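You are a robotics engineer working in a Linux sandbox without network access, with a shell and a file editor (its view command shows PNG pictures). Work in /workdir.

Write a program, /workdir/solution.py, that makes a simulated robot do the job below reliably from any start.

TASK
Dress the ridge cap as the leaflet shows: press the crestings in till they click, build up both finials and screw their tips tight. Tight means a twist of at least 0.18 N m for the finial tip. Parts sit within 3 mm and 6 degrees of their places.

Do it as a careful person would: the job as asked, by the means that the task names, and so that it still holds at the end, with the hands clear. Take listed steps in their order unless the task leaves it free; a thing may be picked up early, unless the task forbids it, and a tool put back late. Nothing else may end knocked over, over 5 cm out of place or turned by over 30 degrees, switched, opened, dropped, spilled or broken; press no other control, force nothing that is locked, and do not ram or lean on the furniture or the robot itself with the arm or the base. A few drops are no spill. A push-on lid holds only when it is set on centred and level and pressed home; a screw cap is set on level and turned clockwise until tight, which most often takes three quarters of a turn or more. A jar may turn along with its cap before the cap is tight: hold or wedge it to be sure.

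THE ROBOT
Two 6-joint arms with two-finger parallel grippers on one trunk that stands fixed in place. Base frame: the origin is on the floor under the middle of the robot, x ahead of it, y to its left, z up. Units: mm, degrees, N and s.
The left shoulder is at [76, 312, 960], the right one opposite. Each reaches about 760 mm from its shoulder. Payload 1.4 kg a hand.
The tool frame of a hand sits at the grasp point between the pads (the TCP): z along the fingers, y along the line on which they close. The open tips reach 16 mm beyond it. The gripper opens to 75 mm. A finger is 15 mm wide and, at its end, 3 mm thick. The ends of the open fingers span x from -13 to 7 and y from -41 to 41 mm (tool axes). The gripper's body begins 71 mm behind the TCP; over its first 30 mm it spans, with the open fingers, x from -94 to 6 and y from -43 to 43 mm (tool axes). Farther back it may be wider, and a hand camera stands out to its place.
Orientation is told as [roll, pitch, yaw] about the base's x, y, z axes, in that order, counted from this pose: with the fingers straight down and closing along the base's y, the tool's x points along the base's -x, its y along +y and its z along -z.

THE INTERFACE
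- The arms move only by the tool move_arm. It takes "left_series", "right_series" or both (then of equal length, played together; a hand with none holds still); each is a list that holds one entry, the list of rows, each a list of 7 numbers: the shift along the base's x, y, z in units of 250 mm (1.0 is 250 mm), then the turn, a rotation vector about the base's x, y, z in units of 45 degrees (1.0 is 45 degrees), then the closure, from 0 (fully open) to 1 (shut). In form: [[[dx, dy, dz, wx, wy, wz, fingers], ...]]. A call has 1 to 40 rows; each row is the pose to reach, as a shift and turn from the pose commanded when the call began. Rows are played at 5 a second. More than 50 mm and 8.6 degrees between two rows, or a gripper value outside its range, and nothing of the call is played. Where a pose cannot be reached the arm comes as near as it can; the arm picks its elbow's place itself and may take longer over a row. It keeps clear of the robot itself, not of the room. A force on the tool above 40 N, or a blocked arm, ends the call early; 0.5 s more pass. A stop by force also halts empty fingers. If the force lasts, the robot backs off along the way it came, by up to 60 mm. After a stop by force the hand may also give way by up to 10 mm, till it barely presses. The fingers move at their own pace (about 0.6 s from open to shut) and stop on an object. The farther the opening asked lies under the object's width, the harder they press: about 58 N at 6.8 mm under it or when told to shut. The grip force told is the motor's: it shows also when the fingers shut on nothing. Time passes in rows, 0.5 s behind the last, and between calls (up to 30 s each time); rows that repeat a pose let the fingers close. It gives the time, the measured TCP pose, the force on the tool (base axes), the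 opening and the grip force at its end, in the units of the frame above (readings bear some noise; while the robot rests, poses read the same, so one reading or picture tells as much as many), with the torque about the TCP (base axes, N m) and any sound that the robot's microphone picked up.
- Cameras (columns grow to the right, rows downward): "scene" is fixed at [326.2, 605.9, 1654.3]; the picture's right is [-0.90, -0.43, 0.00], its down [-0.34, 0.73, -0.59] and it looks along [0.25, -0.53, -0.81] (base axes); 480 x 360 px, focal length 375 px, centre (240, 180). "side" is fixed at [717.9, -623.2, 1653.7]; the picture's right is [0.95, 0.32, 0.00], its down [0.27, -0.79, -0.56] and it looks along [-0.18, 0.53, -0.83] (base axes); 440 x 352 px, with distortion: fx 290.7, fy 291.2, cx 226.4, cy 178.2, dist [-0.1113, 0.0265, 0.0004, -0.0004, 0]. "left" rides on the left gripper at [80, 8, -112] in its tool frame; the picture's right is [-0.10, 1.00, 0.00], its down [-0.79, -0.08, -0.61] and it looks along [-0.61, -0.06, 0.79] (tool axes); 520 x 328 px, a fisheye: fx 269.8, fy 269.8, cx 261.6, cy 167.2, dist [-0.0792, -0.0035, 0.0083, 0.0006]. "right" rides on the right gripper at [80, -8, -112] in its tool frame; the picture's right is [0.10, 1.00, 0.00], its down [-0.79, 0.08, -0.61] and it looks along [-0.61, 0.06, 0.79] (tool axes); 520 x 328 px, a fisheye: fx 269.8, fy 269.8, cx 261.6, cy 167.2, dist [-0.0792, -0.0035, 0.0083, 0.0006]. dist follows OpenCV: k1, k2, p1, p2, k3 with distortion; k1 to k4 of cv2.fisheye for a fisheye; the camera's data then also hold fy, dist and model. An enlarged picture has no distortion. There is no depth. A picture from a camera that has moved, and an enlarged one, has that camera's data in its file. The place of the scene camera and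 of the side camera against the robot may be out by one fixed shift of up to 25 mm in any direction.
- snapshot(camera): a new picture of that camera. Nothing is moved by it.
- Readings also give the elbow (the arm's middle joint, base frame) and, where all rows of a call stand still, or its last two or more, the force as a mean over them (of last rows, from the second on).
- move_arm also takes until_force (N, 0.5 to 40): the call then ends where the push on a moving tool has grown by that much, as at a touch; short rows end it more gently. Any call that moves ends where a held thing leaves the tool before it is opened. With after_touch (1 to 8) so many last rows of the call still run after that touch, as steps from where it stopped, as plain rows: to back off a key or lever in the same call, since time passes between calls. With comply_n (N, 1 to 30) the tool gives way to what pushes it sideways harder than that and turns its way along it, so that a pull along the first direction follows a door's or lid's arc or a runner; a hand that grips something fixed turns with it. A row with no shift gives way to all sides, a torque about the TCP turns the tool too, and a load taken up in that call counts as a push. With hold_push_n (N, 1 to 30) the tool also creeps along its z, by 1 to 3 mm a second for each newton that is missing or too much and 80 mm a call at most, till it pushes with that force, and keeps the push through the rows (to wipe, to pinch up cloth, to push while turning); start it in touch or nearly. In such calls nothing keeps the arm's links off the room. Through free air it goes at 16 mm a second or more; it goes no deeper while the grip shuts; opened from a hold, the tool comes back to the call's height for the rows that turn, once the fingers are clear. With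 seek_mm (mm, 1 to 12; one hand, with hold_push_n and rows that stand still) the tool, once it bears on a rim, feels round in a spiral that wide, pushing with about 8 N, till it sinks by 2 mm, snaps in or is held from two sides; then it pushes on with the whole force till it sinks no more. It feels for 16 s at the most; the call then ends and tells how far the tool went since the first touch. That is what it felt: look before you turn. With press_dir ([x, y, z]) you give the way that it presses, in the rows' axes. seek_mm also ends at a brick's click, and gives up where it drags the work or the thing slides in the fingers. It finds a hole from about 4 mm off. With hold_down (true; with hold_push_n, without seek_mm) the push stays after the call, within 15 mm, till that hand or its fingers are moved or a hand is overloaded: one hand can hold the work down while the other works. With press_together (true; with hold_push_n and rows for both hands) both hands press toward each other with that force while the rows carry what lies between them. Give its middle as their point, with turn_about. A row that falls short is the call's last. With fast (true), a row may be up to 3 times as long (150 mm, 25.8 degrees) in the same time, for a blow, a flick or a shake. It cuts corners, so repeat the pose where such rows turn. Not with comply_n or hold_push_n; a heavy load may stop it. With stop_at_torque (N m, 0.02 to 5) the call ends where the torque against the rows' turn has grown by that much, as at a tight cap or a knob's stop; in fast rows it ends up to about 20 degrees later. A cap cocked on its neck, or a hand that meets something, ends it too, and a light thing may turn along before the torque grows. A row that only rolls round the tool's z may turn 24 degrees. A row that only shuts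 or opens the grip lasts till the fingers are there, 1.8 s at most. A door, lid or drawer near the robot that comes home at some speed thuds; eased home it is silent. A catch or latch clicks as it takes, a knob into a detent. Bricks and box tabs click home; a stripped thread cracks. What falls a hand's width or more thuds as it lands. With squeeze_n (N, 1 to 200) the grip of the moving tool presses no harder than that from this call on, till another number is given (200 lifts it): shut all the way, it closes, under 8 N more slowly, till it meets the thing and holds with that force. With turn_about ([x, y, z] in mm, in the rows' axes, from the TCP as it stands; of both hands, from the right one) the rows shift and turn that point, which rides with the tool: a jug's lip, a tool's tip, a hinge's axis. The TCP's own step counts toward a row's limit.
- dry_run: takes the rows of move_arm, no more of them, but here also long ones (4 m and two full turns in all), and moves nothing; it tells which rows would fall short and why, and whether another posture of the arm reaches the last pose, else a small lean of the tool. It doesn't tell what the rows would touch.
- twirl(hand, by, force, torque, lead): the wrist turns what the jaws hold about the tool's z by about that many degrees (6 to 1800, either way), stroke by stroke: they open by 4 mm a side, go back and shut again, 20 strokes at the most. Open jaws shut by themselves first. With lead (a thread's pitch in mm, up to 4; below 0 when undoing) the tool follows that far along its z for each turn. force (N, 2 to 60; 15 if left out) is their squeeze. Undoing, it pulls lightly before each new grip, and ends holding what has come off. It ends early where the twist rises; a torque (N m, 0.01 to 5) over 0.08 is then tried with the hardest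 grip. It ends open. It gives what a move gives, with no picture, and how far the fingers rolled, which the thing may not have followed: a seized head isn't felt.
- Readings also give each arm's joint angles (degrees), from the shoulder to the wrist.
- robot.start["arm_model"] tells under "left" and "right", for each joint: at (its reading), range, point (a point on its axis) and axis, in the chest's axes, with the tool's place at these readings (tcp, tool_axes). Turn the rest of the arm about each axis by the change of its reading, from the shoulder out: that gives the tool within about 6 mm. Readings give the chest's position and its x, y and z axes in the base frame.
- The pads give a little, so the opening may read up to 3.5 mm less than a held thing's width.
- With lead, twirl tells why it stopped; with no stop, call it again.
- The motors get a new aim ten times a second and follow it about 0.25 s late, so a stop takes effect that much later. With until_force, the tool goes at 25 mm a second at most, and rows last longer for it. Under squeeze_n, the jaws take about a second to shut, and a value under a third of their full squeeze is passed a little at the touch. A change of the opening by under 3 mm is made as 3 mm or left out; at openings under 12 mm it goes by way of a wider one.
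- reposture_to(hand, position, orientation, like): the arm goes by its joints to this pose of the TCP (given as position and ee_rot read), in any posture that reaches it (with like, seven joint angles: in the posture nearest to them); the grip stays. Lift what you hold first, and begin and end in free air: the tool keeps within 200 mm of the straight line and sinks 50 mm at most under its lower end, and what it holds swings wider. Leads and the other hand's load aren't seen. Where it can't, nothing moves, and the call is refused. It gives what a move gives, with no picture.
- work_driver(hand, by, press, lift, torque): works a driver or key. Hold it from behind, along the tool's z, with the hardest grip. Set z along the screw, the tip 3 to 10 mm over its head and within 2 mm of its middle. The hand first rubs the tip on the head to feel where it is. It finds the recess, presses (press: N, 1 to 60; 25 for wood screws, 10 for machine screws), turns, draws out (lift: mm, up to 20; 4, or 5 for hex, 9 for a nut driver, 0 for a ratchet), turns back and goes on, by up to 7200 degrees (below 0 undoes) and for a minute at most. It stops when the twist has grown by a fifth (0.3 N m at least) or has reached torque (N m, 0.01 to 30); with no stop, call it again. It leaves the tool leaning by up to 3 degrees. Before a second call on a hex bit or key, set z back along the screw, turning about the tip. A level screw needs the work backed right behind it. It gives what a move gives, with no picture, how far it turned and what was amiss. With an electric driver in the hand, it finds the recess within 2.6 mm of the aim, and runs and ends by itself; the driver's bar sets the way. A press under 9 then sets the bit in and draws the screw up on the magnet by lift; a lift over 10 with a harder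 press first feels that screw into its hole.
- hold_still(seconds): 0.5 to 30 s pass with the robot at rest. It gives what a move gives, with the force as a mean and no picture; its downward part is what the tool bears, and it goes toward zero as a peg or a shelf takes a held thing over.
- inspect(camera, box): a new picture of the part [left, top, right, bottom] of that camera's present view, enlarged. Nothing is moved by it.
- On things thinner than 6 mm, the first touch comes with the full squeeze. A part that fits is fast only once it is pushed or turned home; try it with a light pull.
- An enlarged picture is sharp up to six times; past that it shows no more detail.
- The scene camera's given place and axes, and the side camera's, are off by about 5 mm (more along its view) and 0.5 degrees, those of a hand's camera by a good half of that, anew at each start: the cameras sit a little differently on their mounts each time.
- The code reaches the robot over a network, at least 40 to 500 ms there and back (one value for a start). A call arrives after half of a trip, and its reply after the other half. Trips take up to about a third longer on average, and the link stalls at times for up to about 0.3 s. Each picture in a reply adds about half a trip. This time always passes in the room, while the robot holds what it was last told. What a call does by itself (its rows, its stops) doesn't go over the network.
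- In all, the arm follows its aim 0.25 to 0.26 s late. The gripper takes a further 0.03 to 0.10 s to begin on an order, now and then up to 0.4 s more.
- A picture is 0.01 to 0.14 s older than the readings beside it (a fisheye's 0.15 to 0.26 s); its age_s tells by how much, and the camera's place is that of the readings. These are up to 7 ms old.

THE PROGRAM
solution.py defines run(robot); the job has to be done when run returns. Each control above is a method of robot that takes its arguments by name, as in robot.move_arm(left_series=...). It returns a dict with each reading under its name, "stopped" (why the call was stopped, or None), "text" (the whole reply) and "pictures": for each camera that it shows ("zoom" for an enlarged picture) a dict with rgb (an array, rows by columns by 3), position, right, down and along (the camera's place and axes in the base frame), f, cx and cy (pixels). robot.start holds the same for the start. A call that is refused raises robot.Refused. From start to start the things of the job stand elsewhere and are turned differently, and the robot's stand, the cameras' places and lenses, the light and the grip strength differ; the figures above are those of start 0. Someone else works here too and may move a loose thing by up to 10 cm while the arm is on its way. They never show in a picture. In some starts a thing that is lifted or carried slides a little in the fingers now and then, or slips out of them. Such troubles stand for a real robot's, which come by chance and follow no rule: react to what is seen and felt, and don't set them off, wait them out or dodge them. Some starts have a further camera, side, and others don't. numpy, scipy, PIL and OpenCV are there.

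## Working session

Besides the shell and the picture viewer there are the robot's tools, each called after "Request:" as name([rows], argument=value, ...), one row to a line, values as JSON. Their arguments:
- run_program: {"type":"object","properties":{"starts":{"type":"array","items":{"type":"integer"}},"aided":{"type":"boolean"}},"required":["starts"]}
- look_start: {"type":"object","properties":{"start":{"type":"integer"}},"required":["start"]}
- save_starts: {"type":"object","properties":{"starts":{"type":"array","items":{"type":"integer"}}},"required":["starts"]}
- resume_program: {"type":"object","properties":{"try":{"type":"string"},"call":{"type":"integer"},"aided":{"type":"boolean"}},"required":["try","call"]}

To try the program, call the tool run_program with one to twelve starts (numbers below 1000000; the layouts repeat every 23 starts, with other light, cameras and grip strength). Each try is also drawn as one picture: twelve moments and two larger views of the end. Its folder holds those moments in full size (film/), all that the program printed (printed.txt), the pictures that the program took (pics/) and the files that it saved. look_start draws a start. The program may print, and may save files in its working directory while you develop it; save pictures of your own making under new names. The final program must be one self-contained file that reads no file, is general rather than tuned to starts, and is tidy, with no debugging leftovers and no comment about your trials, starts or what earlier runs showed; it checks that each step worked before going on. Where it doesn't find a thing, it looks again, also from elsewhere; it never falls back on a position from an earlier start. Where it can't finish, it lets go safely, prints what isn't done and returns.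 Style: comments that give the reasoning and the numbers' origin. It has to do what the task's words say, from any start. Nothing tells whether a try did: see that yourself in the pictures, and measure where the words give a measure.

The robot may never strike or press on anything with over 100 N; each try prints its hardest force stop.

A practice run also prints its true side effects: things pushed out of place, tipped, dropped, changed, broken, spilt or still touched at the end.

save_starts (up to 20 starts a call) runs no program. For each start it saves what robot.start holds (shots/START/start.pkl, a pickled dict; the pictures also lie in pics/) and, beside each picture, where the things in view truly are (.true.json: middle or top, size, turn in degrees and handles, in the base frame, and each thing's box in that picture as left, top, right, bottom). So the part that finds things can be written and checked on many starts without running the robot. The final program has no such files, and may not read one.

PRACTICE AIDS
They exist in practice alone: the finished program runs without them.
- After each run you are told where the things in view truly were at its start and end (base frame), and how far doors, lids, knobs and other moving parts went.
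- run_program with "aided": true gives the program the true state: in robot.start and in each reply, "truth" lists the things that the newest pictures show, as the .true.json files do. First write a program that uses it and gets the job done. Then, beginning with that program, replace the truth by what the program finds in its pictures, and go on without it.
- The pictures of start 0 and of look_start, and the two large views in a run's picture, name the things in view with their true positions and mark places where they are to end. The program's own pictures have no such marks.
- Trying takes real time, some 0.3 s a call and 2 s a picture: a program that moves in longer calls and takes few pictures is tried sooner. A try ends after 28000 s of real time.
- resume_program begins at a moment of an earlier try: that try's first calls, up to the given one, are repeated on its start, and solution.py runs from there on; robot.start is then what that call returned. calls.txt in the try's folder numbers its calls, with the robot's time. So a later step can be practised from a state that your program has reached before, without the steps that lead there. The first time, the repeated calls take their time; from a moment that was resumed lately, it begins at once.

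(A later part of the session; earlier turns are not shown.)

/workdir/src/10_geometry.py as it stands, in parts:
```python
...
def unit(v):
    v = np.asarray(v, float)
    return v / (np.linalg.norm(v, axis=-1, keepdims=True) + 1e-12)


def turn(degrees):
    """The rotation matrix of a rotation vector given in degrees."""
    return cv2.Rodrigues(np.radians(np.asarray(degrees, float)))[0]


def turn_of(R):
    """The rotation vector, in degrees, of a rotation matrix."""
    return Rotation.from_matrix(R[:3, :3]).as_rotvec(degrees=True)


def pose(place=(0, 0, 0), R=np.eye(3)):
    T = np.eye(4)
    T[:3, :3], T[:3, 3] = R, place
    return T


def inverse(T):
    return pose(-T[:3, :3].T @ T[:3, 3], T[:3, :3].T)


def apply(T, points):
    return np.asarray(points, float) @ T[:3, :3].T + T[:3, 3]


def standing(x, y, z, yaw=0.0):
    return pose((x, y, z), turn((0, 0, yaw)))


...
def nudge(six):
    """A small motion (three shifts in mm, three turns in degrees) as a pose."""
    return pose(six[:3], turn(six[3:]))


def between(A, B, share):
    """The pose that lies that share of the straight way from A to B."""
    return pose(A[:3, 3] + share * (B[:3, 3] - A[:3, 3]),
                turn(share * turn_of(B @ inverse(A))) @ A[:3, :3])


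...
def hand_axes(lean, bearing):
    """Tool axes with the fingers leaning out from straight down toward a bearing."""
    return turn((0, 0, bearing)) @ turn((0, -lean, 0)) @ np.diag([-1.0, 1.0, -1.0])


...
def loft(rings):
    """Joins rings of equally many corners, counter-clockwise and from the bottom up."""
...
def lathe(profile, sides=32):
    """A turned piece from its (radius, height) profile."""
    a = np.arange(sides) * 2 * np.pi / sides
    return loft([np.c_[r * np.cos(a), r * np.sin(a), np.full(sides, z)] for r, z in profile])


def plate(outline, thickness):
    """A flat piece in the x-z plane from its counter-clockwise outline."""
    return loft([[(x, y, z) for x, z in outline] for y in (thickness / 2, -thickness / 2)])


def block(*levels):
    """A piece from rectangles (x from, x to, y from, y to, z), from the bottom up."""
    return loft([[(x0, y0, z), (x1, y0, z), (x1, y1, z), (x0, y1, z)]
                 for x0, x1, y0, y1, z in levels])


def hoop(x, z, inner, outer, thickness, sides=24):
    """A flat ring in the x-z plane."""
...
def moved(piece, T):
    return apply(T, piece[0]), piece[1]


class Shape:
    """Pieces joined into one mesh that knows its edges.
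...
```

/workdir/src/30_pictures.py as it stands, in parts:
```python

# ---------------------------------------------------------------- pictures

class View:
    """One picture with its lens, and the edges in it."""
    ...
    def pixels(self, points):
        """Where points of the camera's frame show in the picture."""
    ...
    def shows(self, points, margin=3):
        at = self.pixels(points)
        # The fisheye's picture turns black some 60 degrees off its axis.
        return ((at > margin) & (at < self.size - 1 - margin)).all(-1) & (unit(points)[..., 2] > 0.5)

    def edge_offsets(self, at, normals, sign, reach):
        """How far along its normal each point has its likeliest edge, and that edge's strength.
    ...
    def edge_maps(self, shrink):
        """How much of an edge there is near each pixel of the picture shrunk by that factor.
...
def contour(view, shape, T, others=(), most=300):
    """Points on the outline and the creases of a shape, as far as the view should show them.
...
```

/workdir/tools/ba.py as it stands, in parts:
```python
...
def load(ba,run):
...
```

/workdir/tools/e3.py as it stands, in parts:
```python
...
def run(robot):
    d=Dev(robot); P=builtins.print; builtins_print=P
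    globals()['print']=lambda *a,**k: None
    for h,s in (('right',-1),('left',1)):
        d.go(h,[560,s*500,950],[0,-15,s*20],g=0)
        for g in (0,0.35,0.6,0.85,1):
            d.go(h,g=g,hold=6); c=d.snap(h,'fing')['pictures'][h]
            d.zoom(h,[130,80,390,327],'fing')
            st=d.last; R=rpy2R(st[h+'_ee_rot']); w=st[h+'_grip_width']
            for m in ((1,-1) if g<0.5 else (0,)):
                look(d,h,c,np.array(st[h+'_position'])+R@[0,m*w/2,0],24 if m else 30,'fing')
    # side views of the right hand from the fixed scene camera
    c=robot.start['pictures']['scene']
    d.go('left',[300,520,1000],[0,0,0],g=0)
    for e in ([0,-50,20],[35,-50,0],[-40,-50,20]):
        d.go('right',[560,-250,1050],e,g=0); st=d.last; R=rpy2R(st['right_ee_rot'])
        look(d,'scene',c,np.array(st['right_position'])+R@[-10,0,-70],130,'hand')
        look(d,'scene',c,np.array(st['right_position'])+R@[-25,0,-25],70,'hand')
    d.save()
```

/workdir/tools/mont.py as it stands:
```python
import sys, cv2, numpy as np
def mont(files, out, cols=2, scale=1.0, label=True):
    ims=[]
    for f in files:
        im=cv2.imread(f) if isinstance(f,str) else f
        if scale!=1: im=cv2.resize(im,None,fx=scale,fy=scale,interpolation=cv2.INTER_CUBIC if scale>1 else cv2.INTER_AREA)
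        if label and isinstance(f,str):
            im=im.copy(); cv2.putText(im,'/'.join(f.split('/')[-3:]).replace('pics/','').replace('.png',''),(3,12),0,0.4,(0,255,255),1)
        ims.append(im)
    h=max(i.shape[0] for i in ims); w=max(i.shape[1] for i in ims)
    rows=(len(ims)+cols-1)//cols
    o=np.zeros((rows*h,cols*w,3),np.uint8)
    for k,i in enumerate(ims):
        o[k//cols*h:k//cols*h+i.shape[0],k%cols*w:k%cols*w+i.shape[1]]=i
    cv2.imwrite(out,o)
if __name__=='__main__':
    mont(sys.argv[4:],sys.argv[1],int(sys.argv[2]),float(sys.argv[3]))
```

```bash
cd /workdir; cat > tools/core.py <<'EOF'
"""loads the src files into one namespace"""
import glob, os
def source(upto='99'):
    return ''.join(open(f).read() for f in sorted(glob.glob('/workdir/src/*.py')) if os.path.basename(f)[:2]<=upto)
EOF
cat > tools/fitfinger.py <<'EOF'
import sys; sys.path.insert(0,'tools')
import core, pickle
exec(core.source('30'))
from mont import mont
np.set_printoptions(precision=2,suppress=True,linewidth=160)
Z=[-66,-45,-25,-10,2,9,16]
#        a    b   t   u  gap
S=np.array([[-84,4,28,16,1],[-50,4,24,11,1],[-30,4,13,7,.8],[-19,4,6.5,5,.4],[-11,4,4,3.5,0],[-7,3,3,3,0],[-3,2,2,2,0]],float)
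def finger(S,m):
    r=[[(a,g,z),(b,g,z),(b,t,z),(a,u,z)] for z,(a,b,t,u,g) in zip(Z,S)]
    r=np.array(r,float)
    if m<0: r=r[:,::-1]*(1,-1,1)
    return loft(r)
body=Shape([block((-94,6,-60,60,-101),(-94,6,-60,60,-62))],-1)
def tool(st,h): return pose(st[h+'_position'],Rotation.from_euler('xyz',st[h+'_ee_rot'],degrees=True).as_matrix()@np.diag([-1.,1,-1]))
V=[];D={}
for s in (0,2,4):
    for i,d in enumerate(pickle.load(open(f'runs/009_start{s}/log.pkl','rb'))):
        for c,p in d['pictures'].items():
            if d['tag'].startswith('fing') and c=='zoom':
                h=d['tag'].split(':')[1]; v=View(p); v.g=(s,h); v.own=True
            elif d['tag'].startswith('hand') and s in(0,2): h='right'; v=View(p); v.g=(s,tuple(d['state']['right_ee_rot'])); v.own=False
            else: continue
            v.T=inverse(v.told_pose)@tool(d['state'],h); v.w=d['state'][h+'_grip_width']; v.name=f'{s}.{i}'; V.append(v); D[v.g]=np.zeros(6)
def search(v,sig):
    sh={m:Shape([finger(S,m)],-1) for m in(1,-1)}
    T={m:v.T@nudge(D[v.g])@pose((0,m*v.w/2,0)) for m in sh}
    cs=[contour(v,sh[m],T[m],[(sh[-m],T[-m])]+([(body,v.T@nudge(D[v.g]))] if v.own else [])) for m in sh]
    X=np.vstack([apply(inverse(v.T),c.points) for c in cs]);N=np.vstack([c.normals for c in cs]);sg=np.concatenate([c.sign for c in cs])
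    X,N=X[sg!=0][::3],N[sg!=0][::3]; b=np.round(np.arctan2(N[:,1],N[:,0])/(np.pi/8)).astype(int)%16
    rng=np.random.default_rng(0); pop=rng.normal(size=(6000,6))*sig
    for k,sc in ((8,.4),(8,.3),(4,.2),(4,.15),(2,.1),(2,.05)):
        M=v.edge_maps(k)
        P=v.pixels(apply(v.T,X[None]+pop[:,None,:3]+np.cross(np.radians(pop[:,None,3:]),X[None])))/k
        s=M[b,np.clip(P[...,1].astype(int),0,M.shape[1]-1),np.clip(P[...,0].astype(int),0,M.shape[2]-1)].mean(1)-.004*((pop/sig)**2).sum(1)
        top=pop[np.argsort(-s)[:60]]; pop=np.vstack([top,np.repeat(top,20,0)+rng.normal(size=(1200,6))*sig*sc])
    D[v.g]=top[0]
done=set()
for v in V:
    if v.g not in done: done.add(v.g); search(v,np.array([3,3,3,.3,.3,.3] if v.own else [8,8,8,2,2,2]))
G=list(D); S0=S.copy()
def step(reach,free,views):
    global S
    n=6*len(G)+S.size; H=np.zeros((n,n)); b=np.zeros(n)
    sh={m:Shape([finger(S,m)],-1) for m in(1,-1)}
    dV={m:np.array([(finger(S+e.reshape(S.shape),m)[0]-sh[m].corners) for e in np.eye(S.size)]) for m in sh}
    for v in views:
        B=v.T@nudge(D[v.g]); T={m:B@pose((0,m*v.w/2,0)) for m in sh}; v.res=[]
        for m in sh:
            c=contour(v,sh[m],T[m],[(sh[-m],T[-m])]+([(body,B)] if v.own else []))
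            if len(c.at)<5: continue
            off,st=v.edge_offsets(c.at,c.normals,c.sign,reach)
            g=np.stack([((v.pixels(c.points+.01*e)-c.at)*c.normals).sum(1)/.01 for e in np.eye(3)],1)@B[:3,:3]
            J=np.zeros((len(g),n)); i=6*G.index(v.g); J[:,i:i+3]=g; J[:,i+3:i+6]=np.radians(np.cross(apply(inverse(B),c.points),g))
            A,Bb=sh[m].corners[sh[m].edges[:,0]],sh[m].corners[sh[m].edges[:,1]]
            t=np.clip(((c.own[:,None]-A)*(Bb-A)).sum(2)/((Bb-A)**2).sum(1),0,1); e=np.linalg.norm(A+t[...,None]*(Bb-A)-c.own[:,None],axis=2).argmin(1); t=t[np.arange(len(e)),e][:,None]
            if free: J[:,6*len(G):]=((dV[m][:,sh[m].edges[e,0]]*(1-t)+dV[m][:,sh[m].edges[e,1]]*t)*g).sum(2).T
            sg=max(1,reach/4); w=np.clip((st-.5)/3,0,1)/(1+(off/sg)**2)**2/sg**2*(.1 if v.own else .1)*np.where(c.sign,1,.3)
            H+=J.T@(J*w[:,None]); b+=J.T@(w*off); v.res.append((c.at,off,st))
    for k,g in enumerate(G):
        w=1/np.array([3,3,3,.35,.35,.35] if isinstance(g[1],str) else [10,10,10,3,3,3])**2; i=np.arange(6*k,6*k+6); H[i,i]+=w; b[i]-=w*D[g]
    i=np.arange(6*len(G),n); H[i,i]+=.03+1; b[i]+=.03*(S0-S).ravel()
    x=np.linalg.solve(H,b)
    if len(views)>1:
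        for k,g in enumerate(G): D[g]=D[g]+x[6*k:6*k+6]
        if free: S=S+x[6*len(G):].reshape(S.shape)
for r,f in [(30,0),(30,1),(24,1),(24,1),(16,1),(16,1),(16,1),(12,1),(12,1),(8,1),(8,1),(8,1),(5,1),(5,1),(5,1),(4,1),(4,1)]: step(r,f,V)
print(S); [print(g,D[g]) for g in G]
ims=[]
for v in [V[i] for i in (0,1,2,6,7,11)]+[v for v in V if not v.own][1::2]:
    step(4,0,[v]); im=v.rgb[...,::-1].copy()
    for at,off,st in v.res:
        for p,a,s in zip(at,off,st): cv2.circle(im,tuple(np.round(p).astype(int)),1,(0,220,0) if abs(a)<1.5 and s>1 else (0,0,255),-1)
    ims.append(im)
mont(ims,'v/a.png',4,.85)
EOF
OMP_NUM_THREADS=1 python3 tools/fitfinger.py
```

```text
[[-84.35   9.63  25.06  17.37   3.  ]
 [-52.98   6.29  21.56  10.49   1.36]
 [-35.97   8.07  11.16   7.42   0.92]
 [-27.47   6.04   7.33   5.72   0.72]
 [-16.8    6.32   5.13   3.72   0.04]
 [-10.46   6.39   3.83   2.92   0.05]
 [ -4.87   5.77   2.94   2.97   0.19]]
(0, 'right') [-0.85  3.27 -2.87 -0.14 -0.05  0.18]
(0, 'left') [-4.3  -1.45 -1.7   0.2   0.01 -0.5 ]
(0, (-2.3, -46.1, 22.8)) [ 2.13  7.33 14.94  1.41  4.39 -0.49]
(0, (28.7, -49.5, 7.7)) [ 3.24 -7.85 12.63 -1.92  2.7   1.47]
(0, (-40.0, -44.4, 22.1)) [-3.43 10.95  2.09  1.98  1.93  0.8 ]
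(2, 'right') [ 3.18 -2.65 -2.77 -0.34  0.05 -0.01]
(2, 'left') [ 1.2   0.16 -2.14 -0.15 -0.07 -0.09]
(2, (-4.7, -53.9, 24.8)) [10.11  4.09 14.35 -0.05  1.89  0.19]
(2, (32.3, -55.9, 2.0)) [ 6.78 -4.91  9.95  3.99  0.44  1.09]
(2, (-46.7, -51.6, 29.3)) [ 8.88  9.13  7.32  2.4   0.65 -0.03]
(4, 'right') [-3.17  0.87  3.5  -0.4   0.15  0.01]
(4, 'left') [-3.84  2.88  1.34  0.08 -0.08 -0.09]
```

View /workdir/v/a.png

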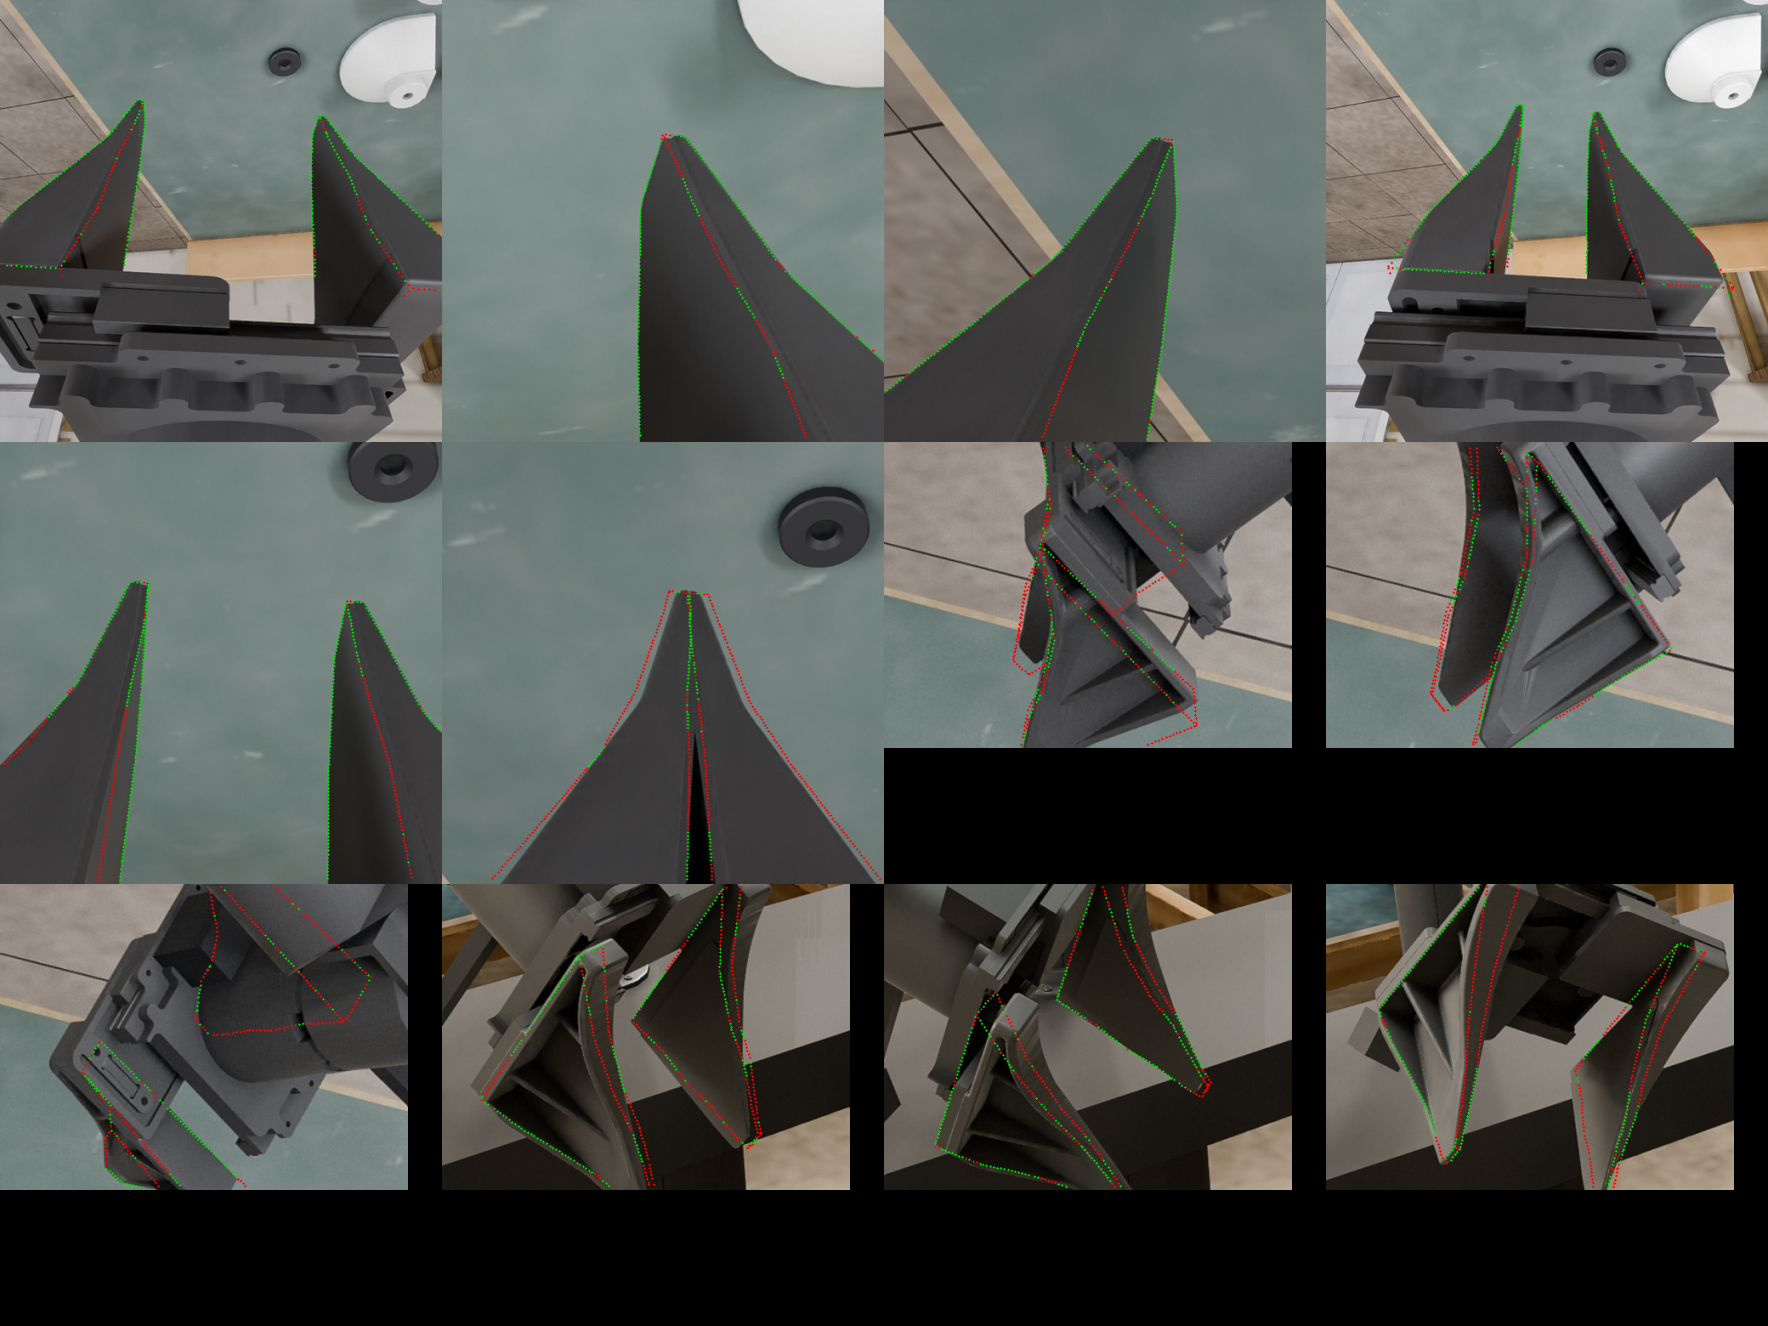

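```bash
cd /workdir; python3 - <<'EOF'
s=open('tools/fitfinger.py').read()
s=s.replace("v.name=f'{s}.{i}'; V.append(v); D[v.g]=np.zeros(6)","v.name=f'{s}.{i}'\n            if v.w>3 and v.own: V.append(v); D[v.g]=np.zeros(6)")
s=s.replace("[V[i] for i in (0,1,2,6,7,11)]+[v for v in V if not v.own][1::2]","[V[i] for i in (0,1,2,6,7,9,21,22)]")
s=s.replace("np.where(c.sign,1,.3)","np.where(c.sign,1,.1)").replace("Z=[-66,-45,-25,-10,2,9,16]","Z=[-66,-47,-28,-12,1,8,15.5]")
s=s.replace("print(S);","print(S); print(sorted({v.w for v in V}));")
open('tools/fitfinger.py','w').write(s)
EOF
OMP_NUM_THREADS=1 python3 tools/fitfinger.py
```

```text
[[-84.     5.15  28.63  16.     2.75]
 [-50.47   6.79  22.1   11.     2.17]
 [-39.07   6.93  14.02   7.     1.2 ]
 [-29.07   6.64   7.63   5.     0.89]
 [-17.36   6.41   5.44   3.5    0.08]
 [-11.2    6.57   4.11   3.     0.08]
 [ -4.51   6.32   2.89   2.     0.11]]
[10.9, 11.1, 11.2, 29.9, 30.0, 49.0, 49.1, 74.9, 75.0]
(0, 'right') [-1.17  3.3  -2.88 -0.01 -0.06  0.2 ]
(0, 'left') [-4.68 -1.46 -1.52  0.08 -0.09 -0.45]
(2, 'right') [ 2.8  -2.65 -2.71 -0.27  0.09 -0.03]
(2, 'left') [ 0.88  0.16 -2.13 -0.17 -0.01 -0.12]
(4, 'right') [-3.52  0.87  3.55 -0.36  0.18  0.02]
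(4, 'left') [-4.12  2.99  1.33  0.13 -0.    0.14]
```

View /workdir/v/a.png

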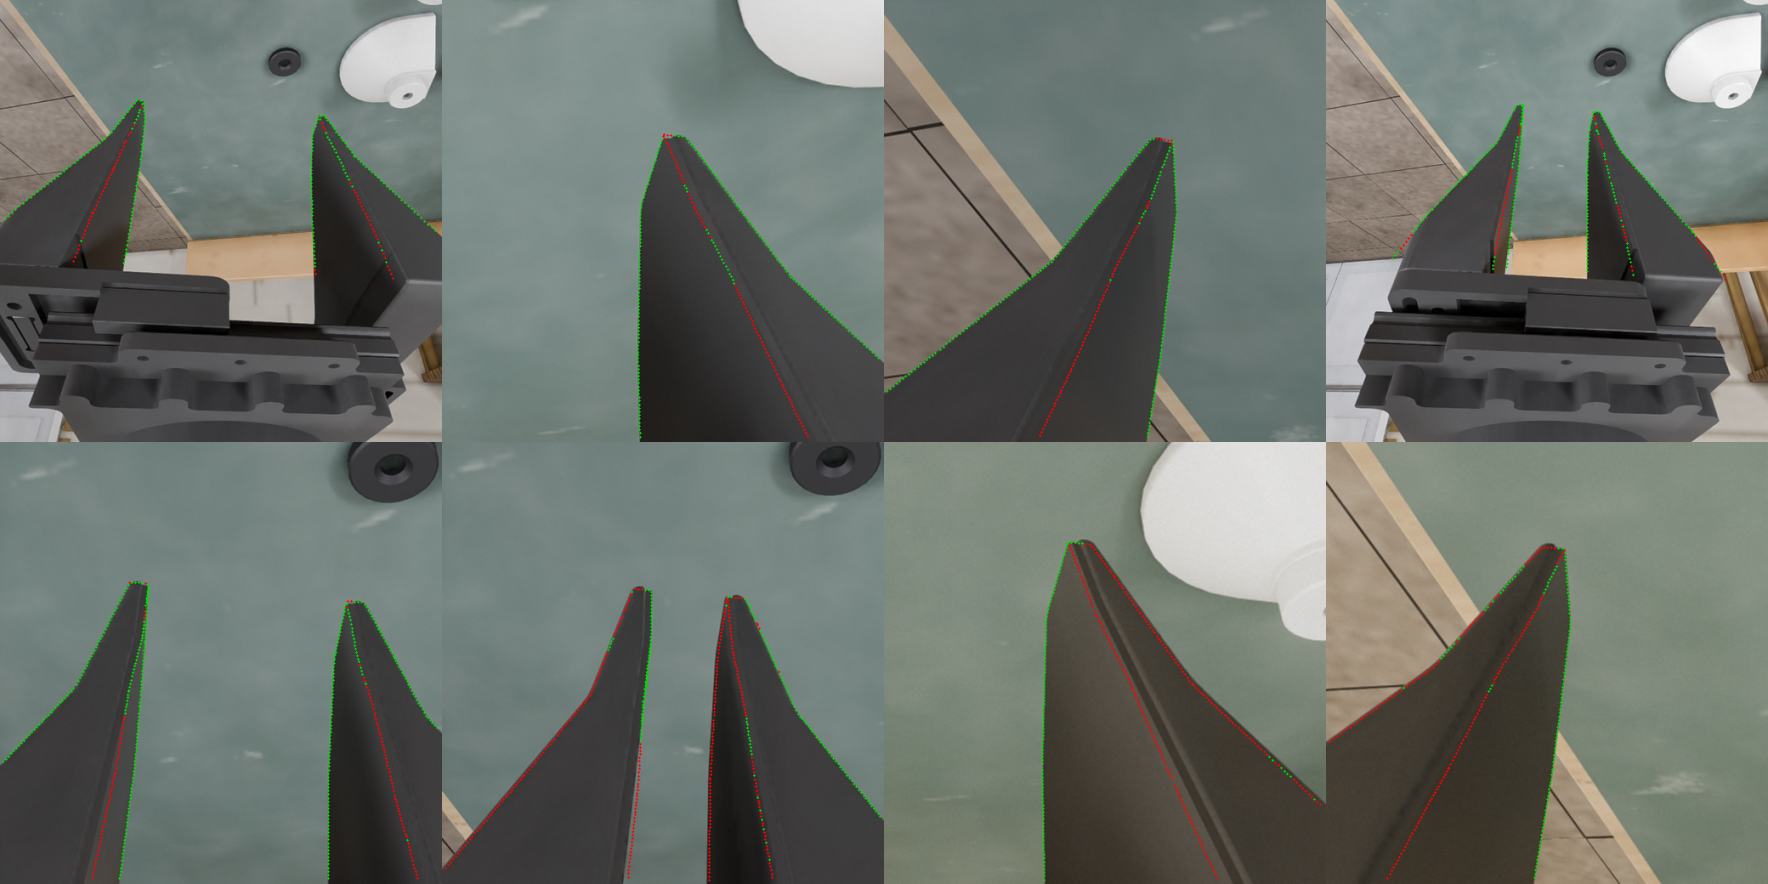

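```bash
cd /workdir; cat > src/20_shapes.py <<'EOF'

# ---------------------------------------------------------------- the kit and the hand
# Lengths in mm, measured from enlarged pictures. A part's origin is the middle of the face that
# it stands on.

TABLE = 740.0        # only a first guess: each arm's height over the table is measured
RACK_TOP = 20.0      # heights over the table ...
RIDGE_TOP = 49.3
PLATE_TOP = 7.0      # ... of the plate that carries the rods
ROD_TOP = 177.6
ROD_X = 177.8        # along the ridge from its middle
SLOT_PITCH = 50.0
TENON = 14.0         # how far a cresting reaches below its foot

HEIGHT = dict(hood=54, washer=8, pedestal=36, globe=44, collar=12, tip=79, lily=80, clover=62,
              ring=43)
CRESTINGS = ("lily", "clover", "ring")                                 # from the middle outward
FINIAL = ("hood", "washer", "pedestal", "globe", "collar", "tip")      # from the bottom up


def bored(profile, mouth=7.1):
    """A turned part with the countersunk mouth of its bore on top."""
    top = profile[-1][1]
    return lathe(profile + [(mouth, top), (4.5, top - mouth + 4.4), (4.5, top - mouth + 2)])


def hood_pieces():
    """Half a cone with a straight flat end; +x points to the round side."""
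    def level(r, z):
        round_side = [(r * np.cos(a), r * np.sin(a), z) for a in np.radians(np.linspace(-90, 90, 17))]
        return round_side + [(-25.1, r, z), (-25.1, -r, z)]
    return [loft([level(54.9, 0), level(54.9, 5.4), level(15.6, 40.7)]),
            bored([(16.8, 39.7), (16.8, 54)], 4.8)]


def cresting_pieces(kind):
    def mirrored(half):
        return plate(half + [(-x, z) for x, z in half[::-1]], 5.7)
    pieces = [block((-24, 24, -7, 7, 0), (-24, 24, -7, 7, 6.5))]
    if kind == "ring":
        return pieces + [hoop(0, 24.2, 11.5, 18.5, 5.0)]
    pieces += [mirrored([(12, 6), (4.7, 14.2)]), mirrored([(4.7, 13), (4.7, 30)])]
    if kind == "clover":
        return pieces + [hoop(x, z, 4.9, 11, 5.7) for x, z in ((12, 33.2), (-12, 33.2), (0, 51.2))]
    return pieces + [block((-11, 11, -3.7, 3.7, 27.4), (-11, 11, -3.7, 3.7, 32.8)),
                     mirrored([(3.1, 32.3), (9.1, 44.6), (10.9, 54.9), (8.9, 65.8), (3.1, 80)])]


def ridge_pieces():
    """The ridge cap along x, with its base plate, its two rods and the mouths of its slots."""
    half_round = [(178 + 53.8 * np.cos(a), 53.8 * np.sin(a))
                  for a in np.radians(np.linspace(-90, 90, 17))]
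    base = half_round + [(-x, -y) for x, y in half_round]
    pieces = [loft([[(x, y, z) for x, y in base] for z in (0, PLATE_TOP)]),
              block(*[(-151.8, 151.8, -w, w, z) for w, z in ((55.1, 7), (55.1, 13.6), (17.9, RIDGE_TOP))])]
    rod = lathe([(3.7, 6), (3.7, 166.7), (3.3, 166.9), (3.3, 174.3), (1.9, ROD_TOP)], 16)
    pieces += [moved(rod, standing(x, 0, 0)) for x in (-ROD_X, ROD_X)]
    for x in (np.arange(6) - 2.5) * SLOT_PITCH:
        pieces.append(block(*[(x - 15.3, x + 15.3, -4.3, 4.3, RIDGE_TOP + z) for z in (-1, 0.01)]))
    return pieces


SHAPES = {kind: Shape(cresting_pieces(kind)) for kind in CRESTINGS}
SHAPES.update(
    ridge=Shape(ridge_pieces()),
    hood=Shape(hood_pieces()),
    washer=Shape([bored([(16.2, 0), (17.1, 0.9), (17.1, 7.1), (16.2, 8)])], tone=-1),
    pedestal=Shape([bored([(24.1, 0), (24.1, 9), (15.8, 15), (12.1, 19.1), (10.5, 29.1), (13.2, 31.8),
                           (13.7, 36)])]),
    globe=Shape([bored([(24.1 * np.cos(a), 22 + 24.1 * np.sin(a))
                        for a in np.linspace(-1, 1, 15) * np.arcsin(22 / 24.1)])]),
    collar=Shape([bored([(14.2, 0), (17.1, 2.6), (17.1, 8.7), (14.2, 12)])]),
    tip=Shape([lathe([(14.1, 0), (14.1, 14.9), (8.6, 19.9), (11.9, 30.4), (3.6, 70.2), (4.7, 73.2),
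                      (4.7, 76.9), (3.4, 79)])]))

# A finger's cross-sections in the tool's frame, from its root to its end:
# z, x of the upper and the lower edge, y of the pad, y of the back at the lower and the upper edge.
FINGER = np.array([(-66, -84.0, 5.2, 2.7, 28.6, 16), (-47, -50.5, 6.8, 2.2, 22.1, 11),
                   (-28, -39.1, 6.9, 1.2, 14.0, 7), (-12, -29.1, 6.6, 0.9, 7.6, 5),
                   (1, -17.4, 6.4, 0.1, 5.4, 3.5), (8, -11.2, 6.6, 0.1, 4.1, 3),
                   (15.5, -4.5, 6.3, 0.1, 2.9, 2)])


def finger_shape(side, margin=0.0):
    rings = np.array([[(upper - margin, pad - margin, z), (lower + margin, pad - margin, z),
                       (lower + margin, back + margin, z), (upper - margin, thin + margin, z)]
                      for z, upper, lower, pad, back, thin in FINGER])
    rings[-1, :, 2] += margin
    return Shape([loft(rings if side > 0 else rings[:, ::-1] * (1, -1, 1))], tone=-1)


FINGERS = {side: finger_shape(side) for side in (1, -1)}
# As screens the fingers are taken a little larger, so that their edges aren't taken for a part's.
FINGER_SCREENS = {side: finger_shape(side, 0.8) for side in (1, -1)}
PALM = Shape([block((-94, 8, -62, 62, -101), (-94, 8, -62, 62, -62))])
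EOF
cat > src/40_belief.py <<'EOF'

# ---------------------------------------------------------------- what is believed

class Belief:
    """One Gaussian over all that is known only roughly: the arms' errors and the things' poses.

    Every picture ties the arm that took it to the things in it, so each sharpens the other.
    """

    def __init__(self):
        self.mean, self.cov = np.zeros(0), np.zeros((0, 0))

    def add(self, sigma, mean=0.0):
        slot = np.arange(len(sigma)) + len(self.mean)
        self.mean, self.cov = np.pad(self.mean, (0, len(slot))), np.pad(self.cov, (0, len(slot)))
        self.reset(slot, sigma, mean)
        return slot

    def reset(self, slot, sigma, mean=0.0):
        self.mean[slot] = mean
        self.cov[slot], self.cov[:, slot] = 0, 0
        self.loosen(slot, sigma)

    def loosen(self, slot, sigma):
        self.cov[slot, slot] += np.square(sigma)

    def fade(self, slot, sigma, kept):
        """Lets errors that wander within sigma keep only that share of their value."""
        self.mean[slot] *= kept
        self.cov[slot] *= np.reshape(kept, (-1, 1))
        self.cov[:, slot] *= kept
        self.loosen(slot, sigma * np.sqrt(1 - np.square(kept)))


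class Thing:
    """A part or the ridge. Its pose is in the room or, while it is held, in that hand's frame."""

    def __init__(self, belief):
        self.belief, self.slot = belief, belief.add(np.ones(6))
        self.kind, self.guess, self.holder = None, np.eye(4), None
        self.fitted = False

    @property
    def shape(self):
        return SHAPES[self.kind]

    def put(self, T, shift, rise, tilt, yaw, holder=None):
        """Starts afresh from that pose, with these doubts (mm and degrees)."""
        self.guess, self.holder = T, holder
        self.belief.reset(self.slot, self.doubts(shift, rise, tilt, yaw))

    def doubts(self, shift, rise, tilt, yaw):
        turned = self.kind in FINIAL[1:]
        return np.array([shift, shift, rise, tilt, tilt, 0.01 if turned else yaw])

    def at(self, mean=None):
        return self.guess @ nudge((self.belief.mean if mean is None else mean)[self.slot])
EOF
cat > src/50_arm.py <<'EOF'

# ---------------------------------------------------------------- an arm

JOINTS = [0, 1, 3, 4, 5, 6]      # the third of the seven readings belongs to no joint
OPEN = 75.0

# Measured on the arms: how many degrees the aim must lead a joint before friction lets it move,
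# and how many N m each further degree puts on it.
FRICTION_LEAD = np.array([0.5, 1.5, 0.95, 1.15, 0.8, 0.85])
STIFFNESS = np.array([1.35, 1.35, 1.35, 0.18, 0.18, 0.18])
# What is left of a joint's error, in degrees, once its offset, sag and play are accounted for.
WANDER = np.array([0.12, 0.12, 0.15, 0.2, 0.2, 0.2])
SWAY = np.full(3, 0.5)           # the same for the trunk, in mm


class Arm:
    """Moves one arm by its joints, against their friction, and knows where the hand truly is.

    Joint angles are always those that the motors read. Poses are true ones in the room.
    """

    def __init__(self, robot, name, belief):
        self.robot, self.name, self.belief = robot, name, belief
        self.side = 1 if name == "left" else -1
        start = robot.start
        model = start["arm_model"][name]
        chest = pose(start["chest position"], np.transpose(start["chest axes"]))
        self.zero = np.array(model["at"])[JOINTS]
        self.limits = np.array(model["range"])[JOINTS].T
        self.points = apply(chest, model["point"])[JOINTS]
        self.axes = unit(np.array(model["axis"])[JOINTS] @ chest[:3, :3].T)
        tool_axes = Rotation.from_matrix(np.transpose(model["tool_axes"])).as_matrix()
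        self.zero_pose = chest @ pose(model["tcp"], tool_axes)

        self.offset = belief.add([1, 1, 1, 2.5, 2.5, 2.5])              # degrees
        self.sag = belief.add([0.01, 0.1, 0.1, 0.5, 0.5, 0.01])         # degrees per N m of weight
        self.play = belief.add([0.1, 0.05, 0.05, 0.1, 0.15, 0.15])      # degrees, by the last way
        self.wander = belief.add(WANDER)
        self.base = belief.add([2, 2, 6])                               # mm
        self.sway = belief.add(SWAY)
        self.mount = belief.add([3, 3, 3, 0.3, 0.3, 0.3])               # the camera on the hand

        self.q, self.way = self.zero, np.zeros(6)
        self.note(start)
        self.told_mount = inverse(self.told_pose(start)) @ View(start["pictures"][name]).told_pose
        self.aim = self.q
        self.lead = np.array([-FRICTION_LEAD, FRICTION_LEAD])
        self.closure, self.held, self.unseen = 0.0, None, np.zeros(6)

    # ------------------------------------------------------------ kinematics

    def chain(self, q):
        """The tool's pose, and each joint's point and axis, of a faultless arm."""
        R, t = np.eye(3), np.zeros(3)
        points, axes = np.empty((6, 3)), np.empty((6, 3))
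        for j in range(6):
            points[j], axes[j] = R @ self.points[j] + t, R @ self.axes[j]
            R = R @ turn(self.axes[j] * (q[j] - self.zero[j]))
            t = points[j] - R @ self.points[j]
        return pose(t, R) @ self.zero_pose, points, axes

    def rates(self, q):
        """The tool's pose, and its shift (mm) and turn (degrees) per degree of each joint."""
        T, points, axes = self.chain(q)
        return T, np.vstack([np.radians(np.cross(axes, T[:3, 3] - points)).T, axes.T])

    def solve(self, goal, q):
        """The faultless arm's angles for a pose, from q on, and by how many mm they miss it."""
        weight = np.array([1, 1, 1, 3, 3, 3])      # a degree counts as 3 mm
        for _ in range(40):
            T, J = self.rates(q)
            miss = weight * np.r_[goal[:3, 3] - T[:3, 3], turn_of(goal @ inverse(T))]
            if np.linalg.norm(miss) < 0.02:
                break
            J = J * weight[:, None]
            step = np.linalg.solve(J.T @ J + 0.003 * np.eye(6), J.T @ miss)
            q, before = np.clip(q + step * min(1, 20 / np.abs(step).max()), *self.limits), q
            if np.abs(q - before).max() < 0.001:
                break
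        return q, np.linalg.norm(miss)

    def weight_torques(self, q):
        """Roughly what the arm's own weight puts on each joint, in N m."""
        T, points, axes = self.chain(q)
        places, newtons = np.vstack([points[2:], apply(T, (-40, 0, -90))]), [12, 9, 4, 4, 7]
        return np.array([sum(w * np.cross(p - points[j], -UP) @ axes[j] for w, p in
                             list(zip(newtons, places))[max(j - 1, 0):]) for j in range(6)]) / 1000

    def errors(self, torques, mean):
        return (mean[self.offset] + mean[self.sag] * torques + mean[self.play] * self.way
                + mean[self.wander])

    def true_chain(self, q, mean, torques=None):
        torques = self.weight_torques(q) if torques is None else torques
        T, points, axes = self.chain(q + self.errors(torques, mean))
        shift = mean[self.base] + mean[self.sway]
        return pose(shift) @ T, points + shift, axes

    def tool(self, q=None):
        """Where the hand truly is, or would be at these readings."""
        return self.true_chain(self.q if q is None else q, self.belief.mean)[0]

    def joints_for(self, goal, near=None):
        """The readings at which the hand truly has that pose, and how far they miss it."""
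        mean = self.belief.mean
        true, miss = self.solve(pose(-mean[self.base] - mean[self.sway]) @ goal,
                                self.q if near is None else near)
        return true - self.errors(self.weight_torques(true - mean[self.offset]), mean), miss

    def room_in_joints(self, q):
        """Degrees to the nearest joint limit."""
        return min((q - self.limits[0]).min(), (self.limits[1] - q).min())

    # ------------------------------------------------------------ readings

    def told_pose(self, reply):
        R = Rotation.from_euler("xyz", reply[self.name + "_ee_rot"], degrees=True).as_matrix()
        return pose(reply[self.name + "_position"], R @ hand_axes(0, 0))

    def note(self, reply):
        self.reply = reply
        self.width = reply[self.name + "_grip_width"]
        self.squeeze = reply[self.name + "_grasp_force"]
        self.note_pose(self.told_pose(reply), np.array(reply[self.name + "_joint angles"])[JOINTS])

    def note_pose(self, told, near):
        # The pose is told in finer steps than the angles are, so they are taken from it.
        q = self.solve(told, near)[0]
        self.q = q

    # ------------------------------------------------------------ moving

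    def send(self, aims, closures, **options):
        """Plays joint aims, with rows put in where a step is longer than a row may be."""
        poses, grips = [self.chain(self.aim)[0]], [self.closure]
        for aim, closure in zip(aims, closures):
            A, B = poses[-1], self.chain(aim)[0]
            n = 1 + int(max(np.linalg.norm(B[:3, 3] - A[:3, 3]) / 48,
                            np.linalg.norm(turn_of(B @ inverse(A))) / 8.3))
            poses += [between(A, B, k / n) for k in range(1, n + 1)]
            grips += [closure] * n
        before, self.sounds = self.q, ""
        for first in range(0, len(poses) - 1, 40):
            A = poses[first]
            rows = [[*(B[:3, 3] - A[:3, 3]) / 250, *turn_of(B @ inverse(A)) / 45, grip]
                    for B, grip in list(zip(poses, grips))[first + 1:first + 41]]
            reply = self.robot.move_arm(**{self.name + "_series": [np.array(rows).tolist()]}, **options)
            self.note(reply)
            self.sounds += reply["text"]
            if reply["stopped"]:
                break
        # After a stop the robot takes the pose that it measures as its new aim.
        self.aim = self.q if reply["stopped"] else aims[-1]
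        self.closure = closures[-1]
        self.unseen += np.abs(self.q - before)
        return not reply["stopped"]

    def follow(self, path, width=None, free=True, push=None, **options):
        """Takes the joints through a list of angles, each aim led on by what friction holds back.

        A joint that is to stand still gets no lead, so its friction holds it. With push the aims
        are set off by what the joints need to put that force on the tool. In free air the leads
        are learnt from where the joints come to rest.
        """
        aims, at, way = [], self.q, np.zeros(6)
        for q in path:
            moves = np.abs(q - at) > 0.04
            way, at = np.where(moves, np.sign(q - at), way), np.where(moves, q, at)
            aims.append(q + np.where(way, self.lead[(way > 0) * 1, range(6)], self.lead.mean(0)))
            if push is not None:
                aims[-1] = aims[-1] + self.yield_under(push, q)
        closure = self.closure if width is None else 1 - np.clip(width / OPEN, 0, 1)
        done = self.send(aims + aims[-1:], [closure] * (len(aims) + 1), **options)
        self.way = np.where(way, way, self.way)
        if done and free:
            for j in np.nonzero(way)[0]:
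                k = int(way[j] > 0)
                lead = self.lead[k, j] + 0.5 * (self.aim[j] - self.q[j] - self.lead[k, j])
                self.lead[k, j] = way[j] * np.clip(way[j] * lead, 0.3 * FRICTION_LEAD[j],
                                                   2 * FRICTION_LEAD[j])
        return done

    def yield_under(self, force, q):
        """By how many degrees the joints' aims must lie ahead for the tool to put out that force."""
        return np.degrees(self.rates(q)[1][:3].T @ force) / 1000 / STIFFNESS

    def line(self, goals, step=25.0):
        """Joint angles along straight lines through the poses, at about step mm a row."""
        path, A = [self.q], self.tool()
        for B in goals:
            length = max(np.linalg.norm(B[:3, 3] - A[:3, 3]), 5 * np.linalg.norm(turn_of(B @ inverse(A))))
            n = 1 + int(length / step)
            for k in range(1, n + 1):
                path.append(self.joints_for(between(A, B, k / n), path[-1])[0])
            A = B
        return path[1:]

    def go(self, *goals, step=25.0, **options):
        return self.follow(self.line(goals, step), **options)

    def grip(self, width, **options):
        """Sets the fingers and waits for them, with the arm's aim as it is."""
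        self.send([self.aim] * 5, [1 - np.clip(width / OPEN, 0, 1)] * 5, **options)
EOF
cat > src/60_eyes.py <<'EOF'

# ---------------------------------------------------------------- seeing

def twist_rates(T):
    """Turns a small motion in the frame T into one about the camera's origin, in its axes."""
    R = T[:3, :3]
    return np.block([[R, np.radians(np.cross(T[:3, 3], R.T)).T], [np.zeros((3, 3)), R]])


def pixel_rates(view, outline):
    """How the outline's pixels move with a small motion in the camera's frame: points x 2 x 6."""
    shifts = np.stack([view.pixels(outline.points + 0.01 * e) - outline.at for e in np.eye(3)], -1) / 0.01
    return np.concatenate([shifts, np.radians(np.cross(outline.points[:, None], shifts))], -1)


class Look:
    """The pictures that one hand takes from one pose, and what follows from them."""

    def __init__(self, arm, things):
        self.arm, self.belief, self.things = arm, arm.belief, things
        self.wide = View(arm.robot.snapshot(camera=arm.name)["pictures"][arm.name])
        self.views = [self.wide]
        arm.note_pose(self.wide.told_pose @ inverse(arm.told_mount), arm.q)
        self.torques = arm.weight_torques(arm.q)
        # Any move takes up the joints' play anew, and a long one changes all of their wander.
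        kept = np.exp(-0.15 * (arm.unseen > 0.05) - arm.unseen.max() / 25)
        self.belief.fade(arm.wander, WANDER, kept)
        self.belief.fade(arm.sway, SWAY, np.full(3, kept.min()))
        arm.unseen = np.zeros(6)
        self.quality, self.seen = {}, {}

    def camera(self, mean=None):
        mean = self.belief.mean if mean is None else mean
        tool = self.arm.true_chain(self.arm.q, mean, self.torques)[0]
        return tool @ self.arm.told_mount @ nudge(mean[self.arm.mount])

    def layout(self, mean):
        """For each thing and finger: its shape, its pose in the camera's frame, and how that
        pose moves with the belief. Also the solids of the hand that screen them."""
        arm = self.arm
        tool, points, axes = arm.true_chain(arm.q, mean, self.torques)
        hand = inverse(arm.told_mount @ nudge(mean[arm.mount]))
        room = hand @ inverse(tool)
        on_hand = np.zeros((6, len(mean)))
        on_hand[:, arm.mount] = -np.eye(6)
        axes = axes @ room[:3, :3].T
        joints = -np.vstack([np.radians(np.cross(apply(room, points), axes)).T, axes.T])
        in_room = on_hand.copy()
        for slot, factor in ((arm.offset, 1), (arm.wander, 1), (arm.sag, self.torques), (arm.play, arm.way)):
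            in_room[:, slot] = joints * factor
        in_room[:3, arm.base] = in_room[:3, arm.sway] = -room[:3, :3]

        items = {}
        for thing in self.things:
            if thing.holder in (None, arm):
                frame, rates = (hand, on_hand.copy()) if thing.holder else (room, in_room.copy())
                T = frame @ thing.at(mean)
                rates[:, thing.slot] = twist_rates(pose(T[:3, 3], (frame @ thing.guess)[:3, :3]))
                items[thing] = thing.shape, T, rates
        screens = {"palm": (PALM, hand)}
        for side in (1, -1):
            T = hand @ pose((0, side * arm.width / 2, 0))
            items[side], screens[side] = (FINGERS[side], T, on_hand), (FINGER_SCREENS[side], T)
        screens.update({key: item[:2] for key, item in items.items() if key not in screens})
        return items, screens

    def outlines(self, views, targets, mean, most=300):
        items, screens = self.layout(mean)
        for view in views:
            for target in targets:
                shape, T, rates = items[target]
                if view.shows(apply(T, shape.corners), -60).any():
                    others = [solid for key, solid in screens.items() if key != target]
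                    outline = contour(view, shape, T, others, most)
                    if len(outline.at) >= 8:
                        yield view, target, outline, rates

    def enlarge(self, point, half):
        """Takes an enlarged picture of what lies within half mm of a point of the room."""
        point = apply(inverse(self.camera()), point)
        size = self.wide.size
        reach = np.clip(half * self.wide.focal[0] / np.linalg.norm(point), 44, size[1] / 2 - 1)
        middle = np.clip(self.wide.pixels(point), reach, size - reach)
        box = np.r_[middle - reach, middle + reach].astype(int).tolist()
        self.views.append(View(self.arm.robot.inspect(camera=self.arm.name, box=box)["pictures"]["zoom"]))
        return self.views[-1]

    def search(self, view, targets, draws=3000, finest=1, boldness=1.0):
        """Searches all that the belief allows for the best match of the outlines with the edges.

        It breeds from the best of many random draws, on ever finer edge maps. Returns the belief's
        mean for the best match, and its score.
        """
        mean = self.belief.mean
        found = list(self.outlines([view], targets, mean, 100))
        if not found:
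            return mean, 0.0
        thin = slice(None, None, 1 + sum(len(outline.at) for _, _, outline, _ in found) // 250)
        at, normals, sign = (np.concatenate([getattr(outline, field) for _, _, outline, _ in found])[thin]
                             for field in ("at", "normals", "sign"))
        root = np.linalg.cholesky(self.belief.cov) * boldness
        moves = np.concatenate([pixel_rates(view, outline) @ (rates @ root)
                                for _, _, outline, rates in found])[thin]
        # Only the few mixes of unknowns that move the outlines most are searched.
        U, spread, mixes = np.linalg.svd(moves.reshape(2 * len(at), -1), full_matrices=False)
        moves, mixes = (U[:, :7] * spread[:7]).T.astype(np.float32), mixes[:7]
        spread = spread[:7] / np.sqrt(len(at))
        way = np.round(np.arctan2(normals[:, 1], normals[:, 0]) / (np.pi / 8)).astype(int)
        layer = np.where(sign == 0, 16 + way % 8, (way + 8 * (sign > 0)) % 16)

        random = np.random.default_rng(0)
        crowd = random.normal(size=(draws, len(spread)))
        shrink = max(finest, 2 ** int(np.log2(max(np.linalg.norm(spread) / 6, 1))))
        while shrink >= finest:
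            maps = view.edge_maps(shrink)
            for _ in range(4):
                P = ((crowd.astype(np.float32) @ moves).reshape(len(crowd), -1, 2) + at + 0.5) / shrink
                P = np.clip(P.astype(np.int32), 0, np.array(maps.shape[:0:-1]) - 1)
                score = maps[layer, P[..., 1], P[..., 0]].mean(1) - 0.004 * (crowd ** 2).sum(1)
                best = crowd[np.argsort(-score)[:max(draws // 100, 15)]]
                scatter = 0.5 / np.hypot(spread / (1.5 * shrink), 2)
                young = np.repeat(best, 12, 0)
                crowd = np.vstack([best, young + random.normal(size=young.shape) * scatter])
            shrink //= 2
        return mean + root @ (best[0] @ mixes), score.max()

    def refine(self, views, targets, mean, reaches=(6, 4, 3, 2)):
        """Draws the outlines onto the nearest edges, sought within ever fewer pixels.

        Returns the new mean and covariance. self.quality then tells for each target which share
        of its outline lies on an edge, and self.seen how many points that was judged by.
        """
        prior = np.linalg.inv(self.belief.cov)
        for reach in reaches:
            H, pull = prior.copy(), prior @ (self.belief.mean - mean)
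            hits, self.seen = dict.fromkeys(targets, 0.0), dict.fromkeys(targets, 0.0)
            for view, target, outline, rates in self.outlines(views, targets, mean):
                # The shapes are right to about 0.15 mm and the edges to about half a pixel.
                grain = max(0.55, 0.15 * view.focal[0] / np.linalg.norm(outline.points, axis=1).mean())
                offset, strength = view.edge_offsets(outline.at, outline.normals, outline.sign,
                                                     round(reach * grain / 0.55))
                sigma = grain * max(1, reach / 2)
                weight = np.clip((strength - 0.5) / 3, 0, 1) / (1 + (offset / sigma) ** 2) ** 2
                # Neighbouring points share their errors, so a long outline counts for few of them.
                weight *= min(0.5, 30 / len(offset)) / sigma ** 2
                J = (pixel_rates(view, outline) * outline.normals[..., None]).sum(1)
                H += rates.T @ (J.T * weight @ J) @ rates
                pull += rates.T @ (J.T @ (weight * offset))
                worth = np.where(outline.sign, 1, 0.4)
                hits[target] += worth @ ((np.abs(offset) < 2 * grain) & (strength > 1))
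                self.seen[target] += worth.sum()
            cov = np.linalg.inv(H)
            mean = mean + cov @ pull
        self.quality = {target: hits[target] / max(self.seen[target], 1) for target in targets}
        return mean, (cov + cov.T) / 2

    def accept(self, views, targets, mean, reaches=(6, 4, 3, 2)):
        self.belief.mean, self.belief.cov = self.refine(views, targets, mean, reaches)
EOF
```

```text
(no output)
```

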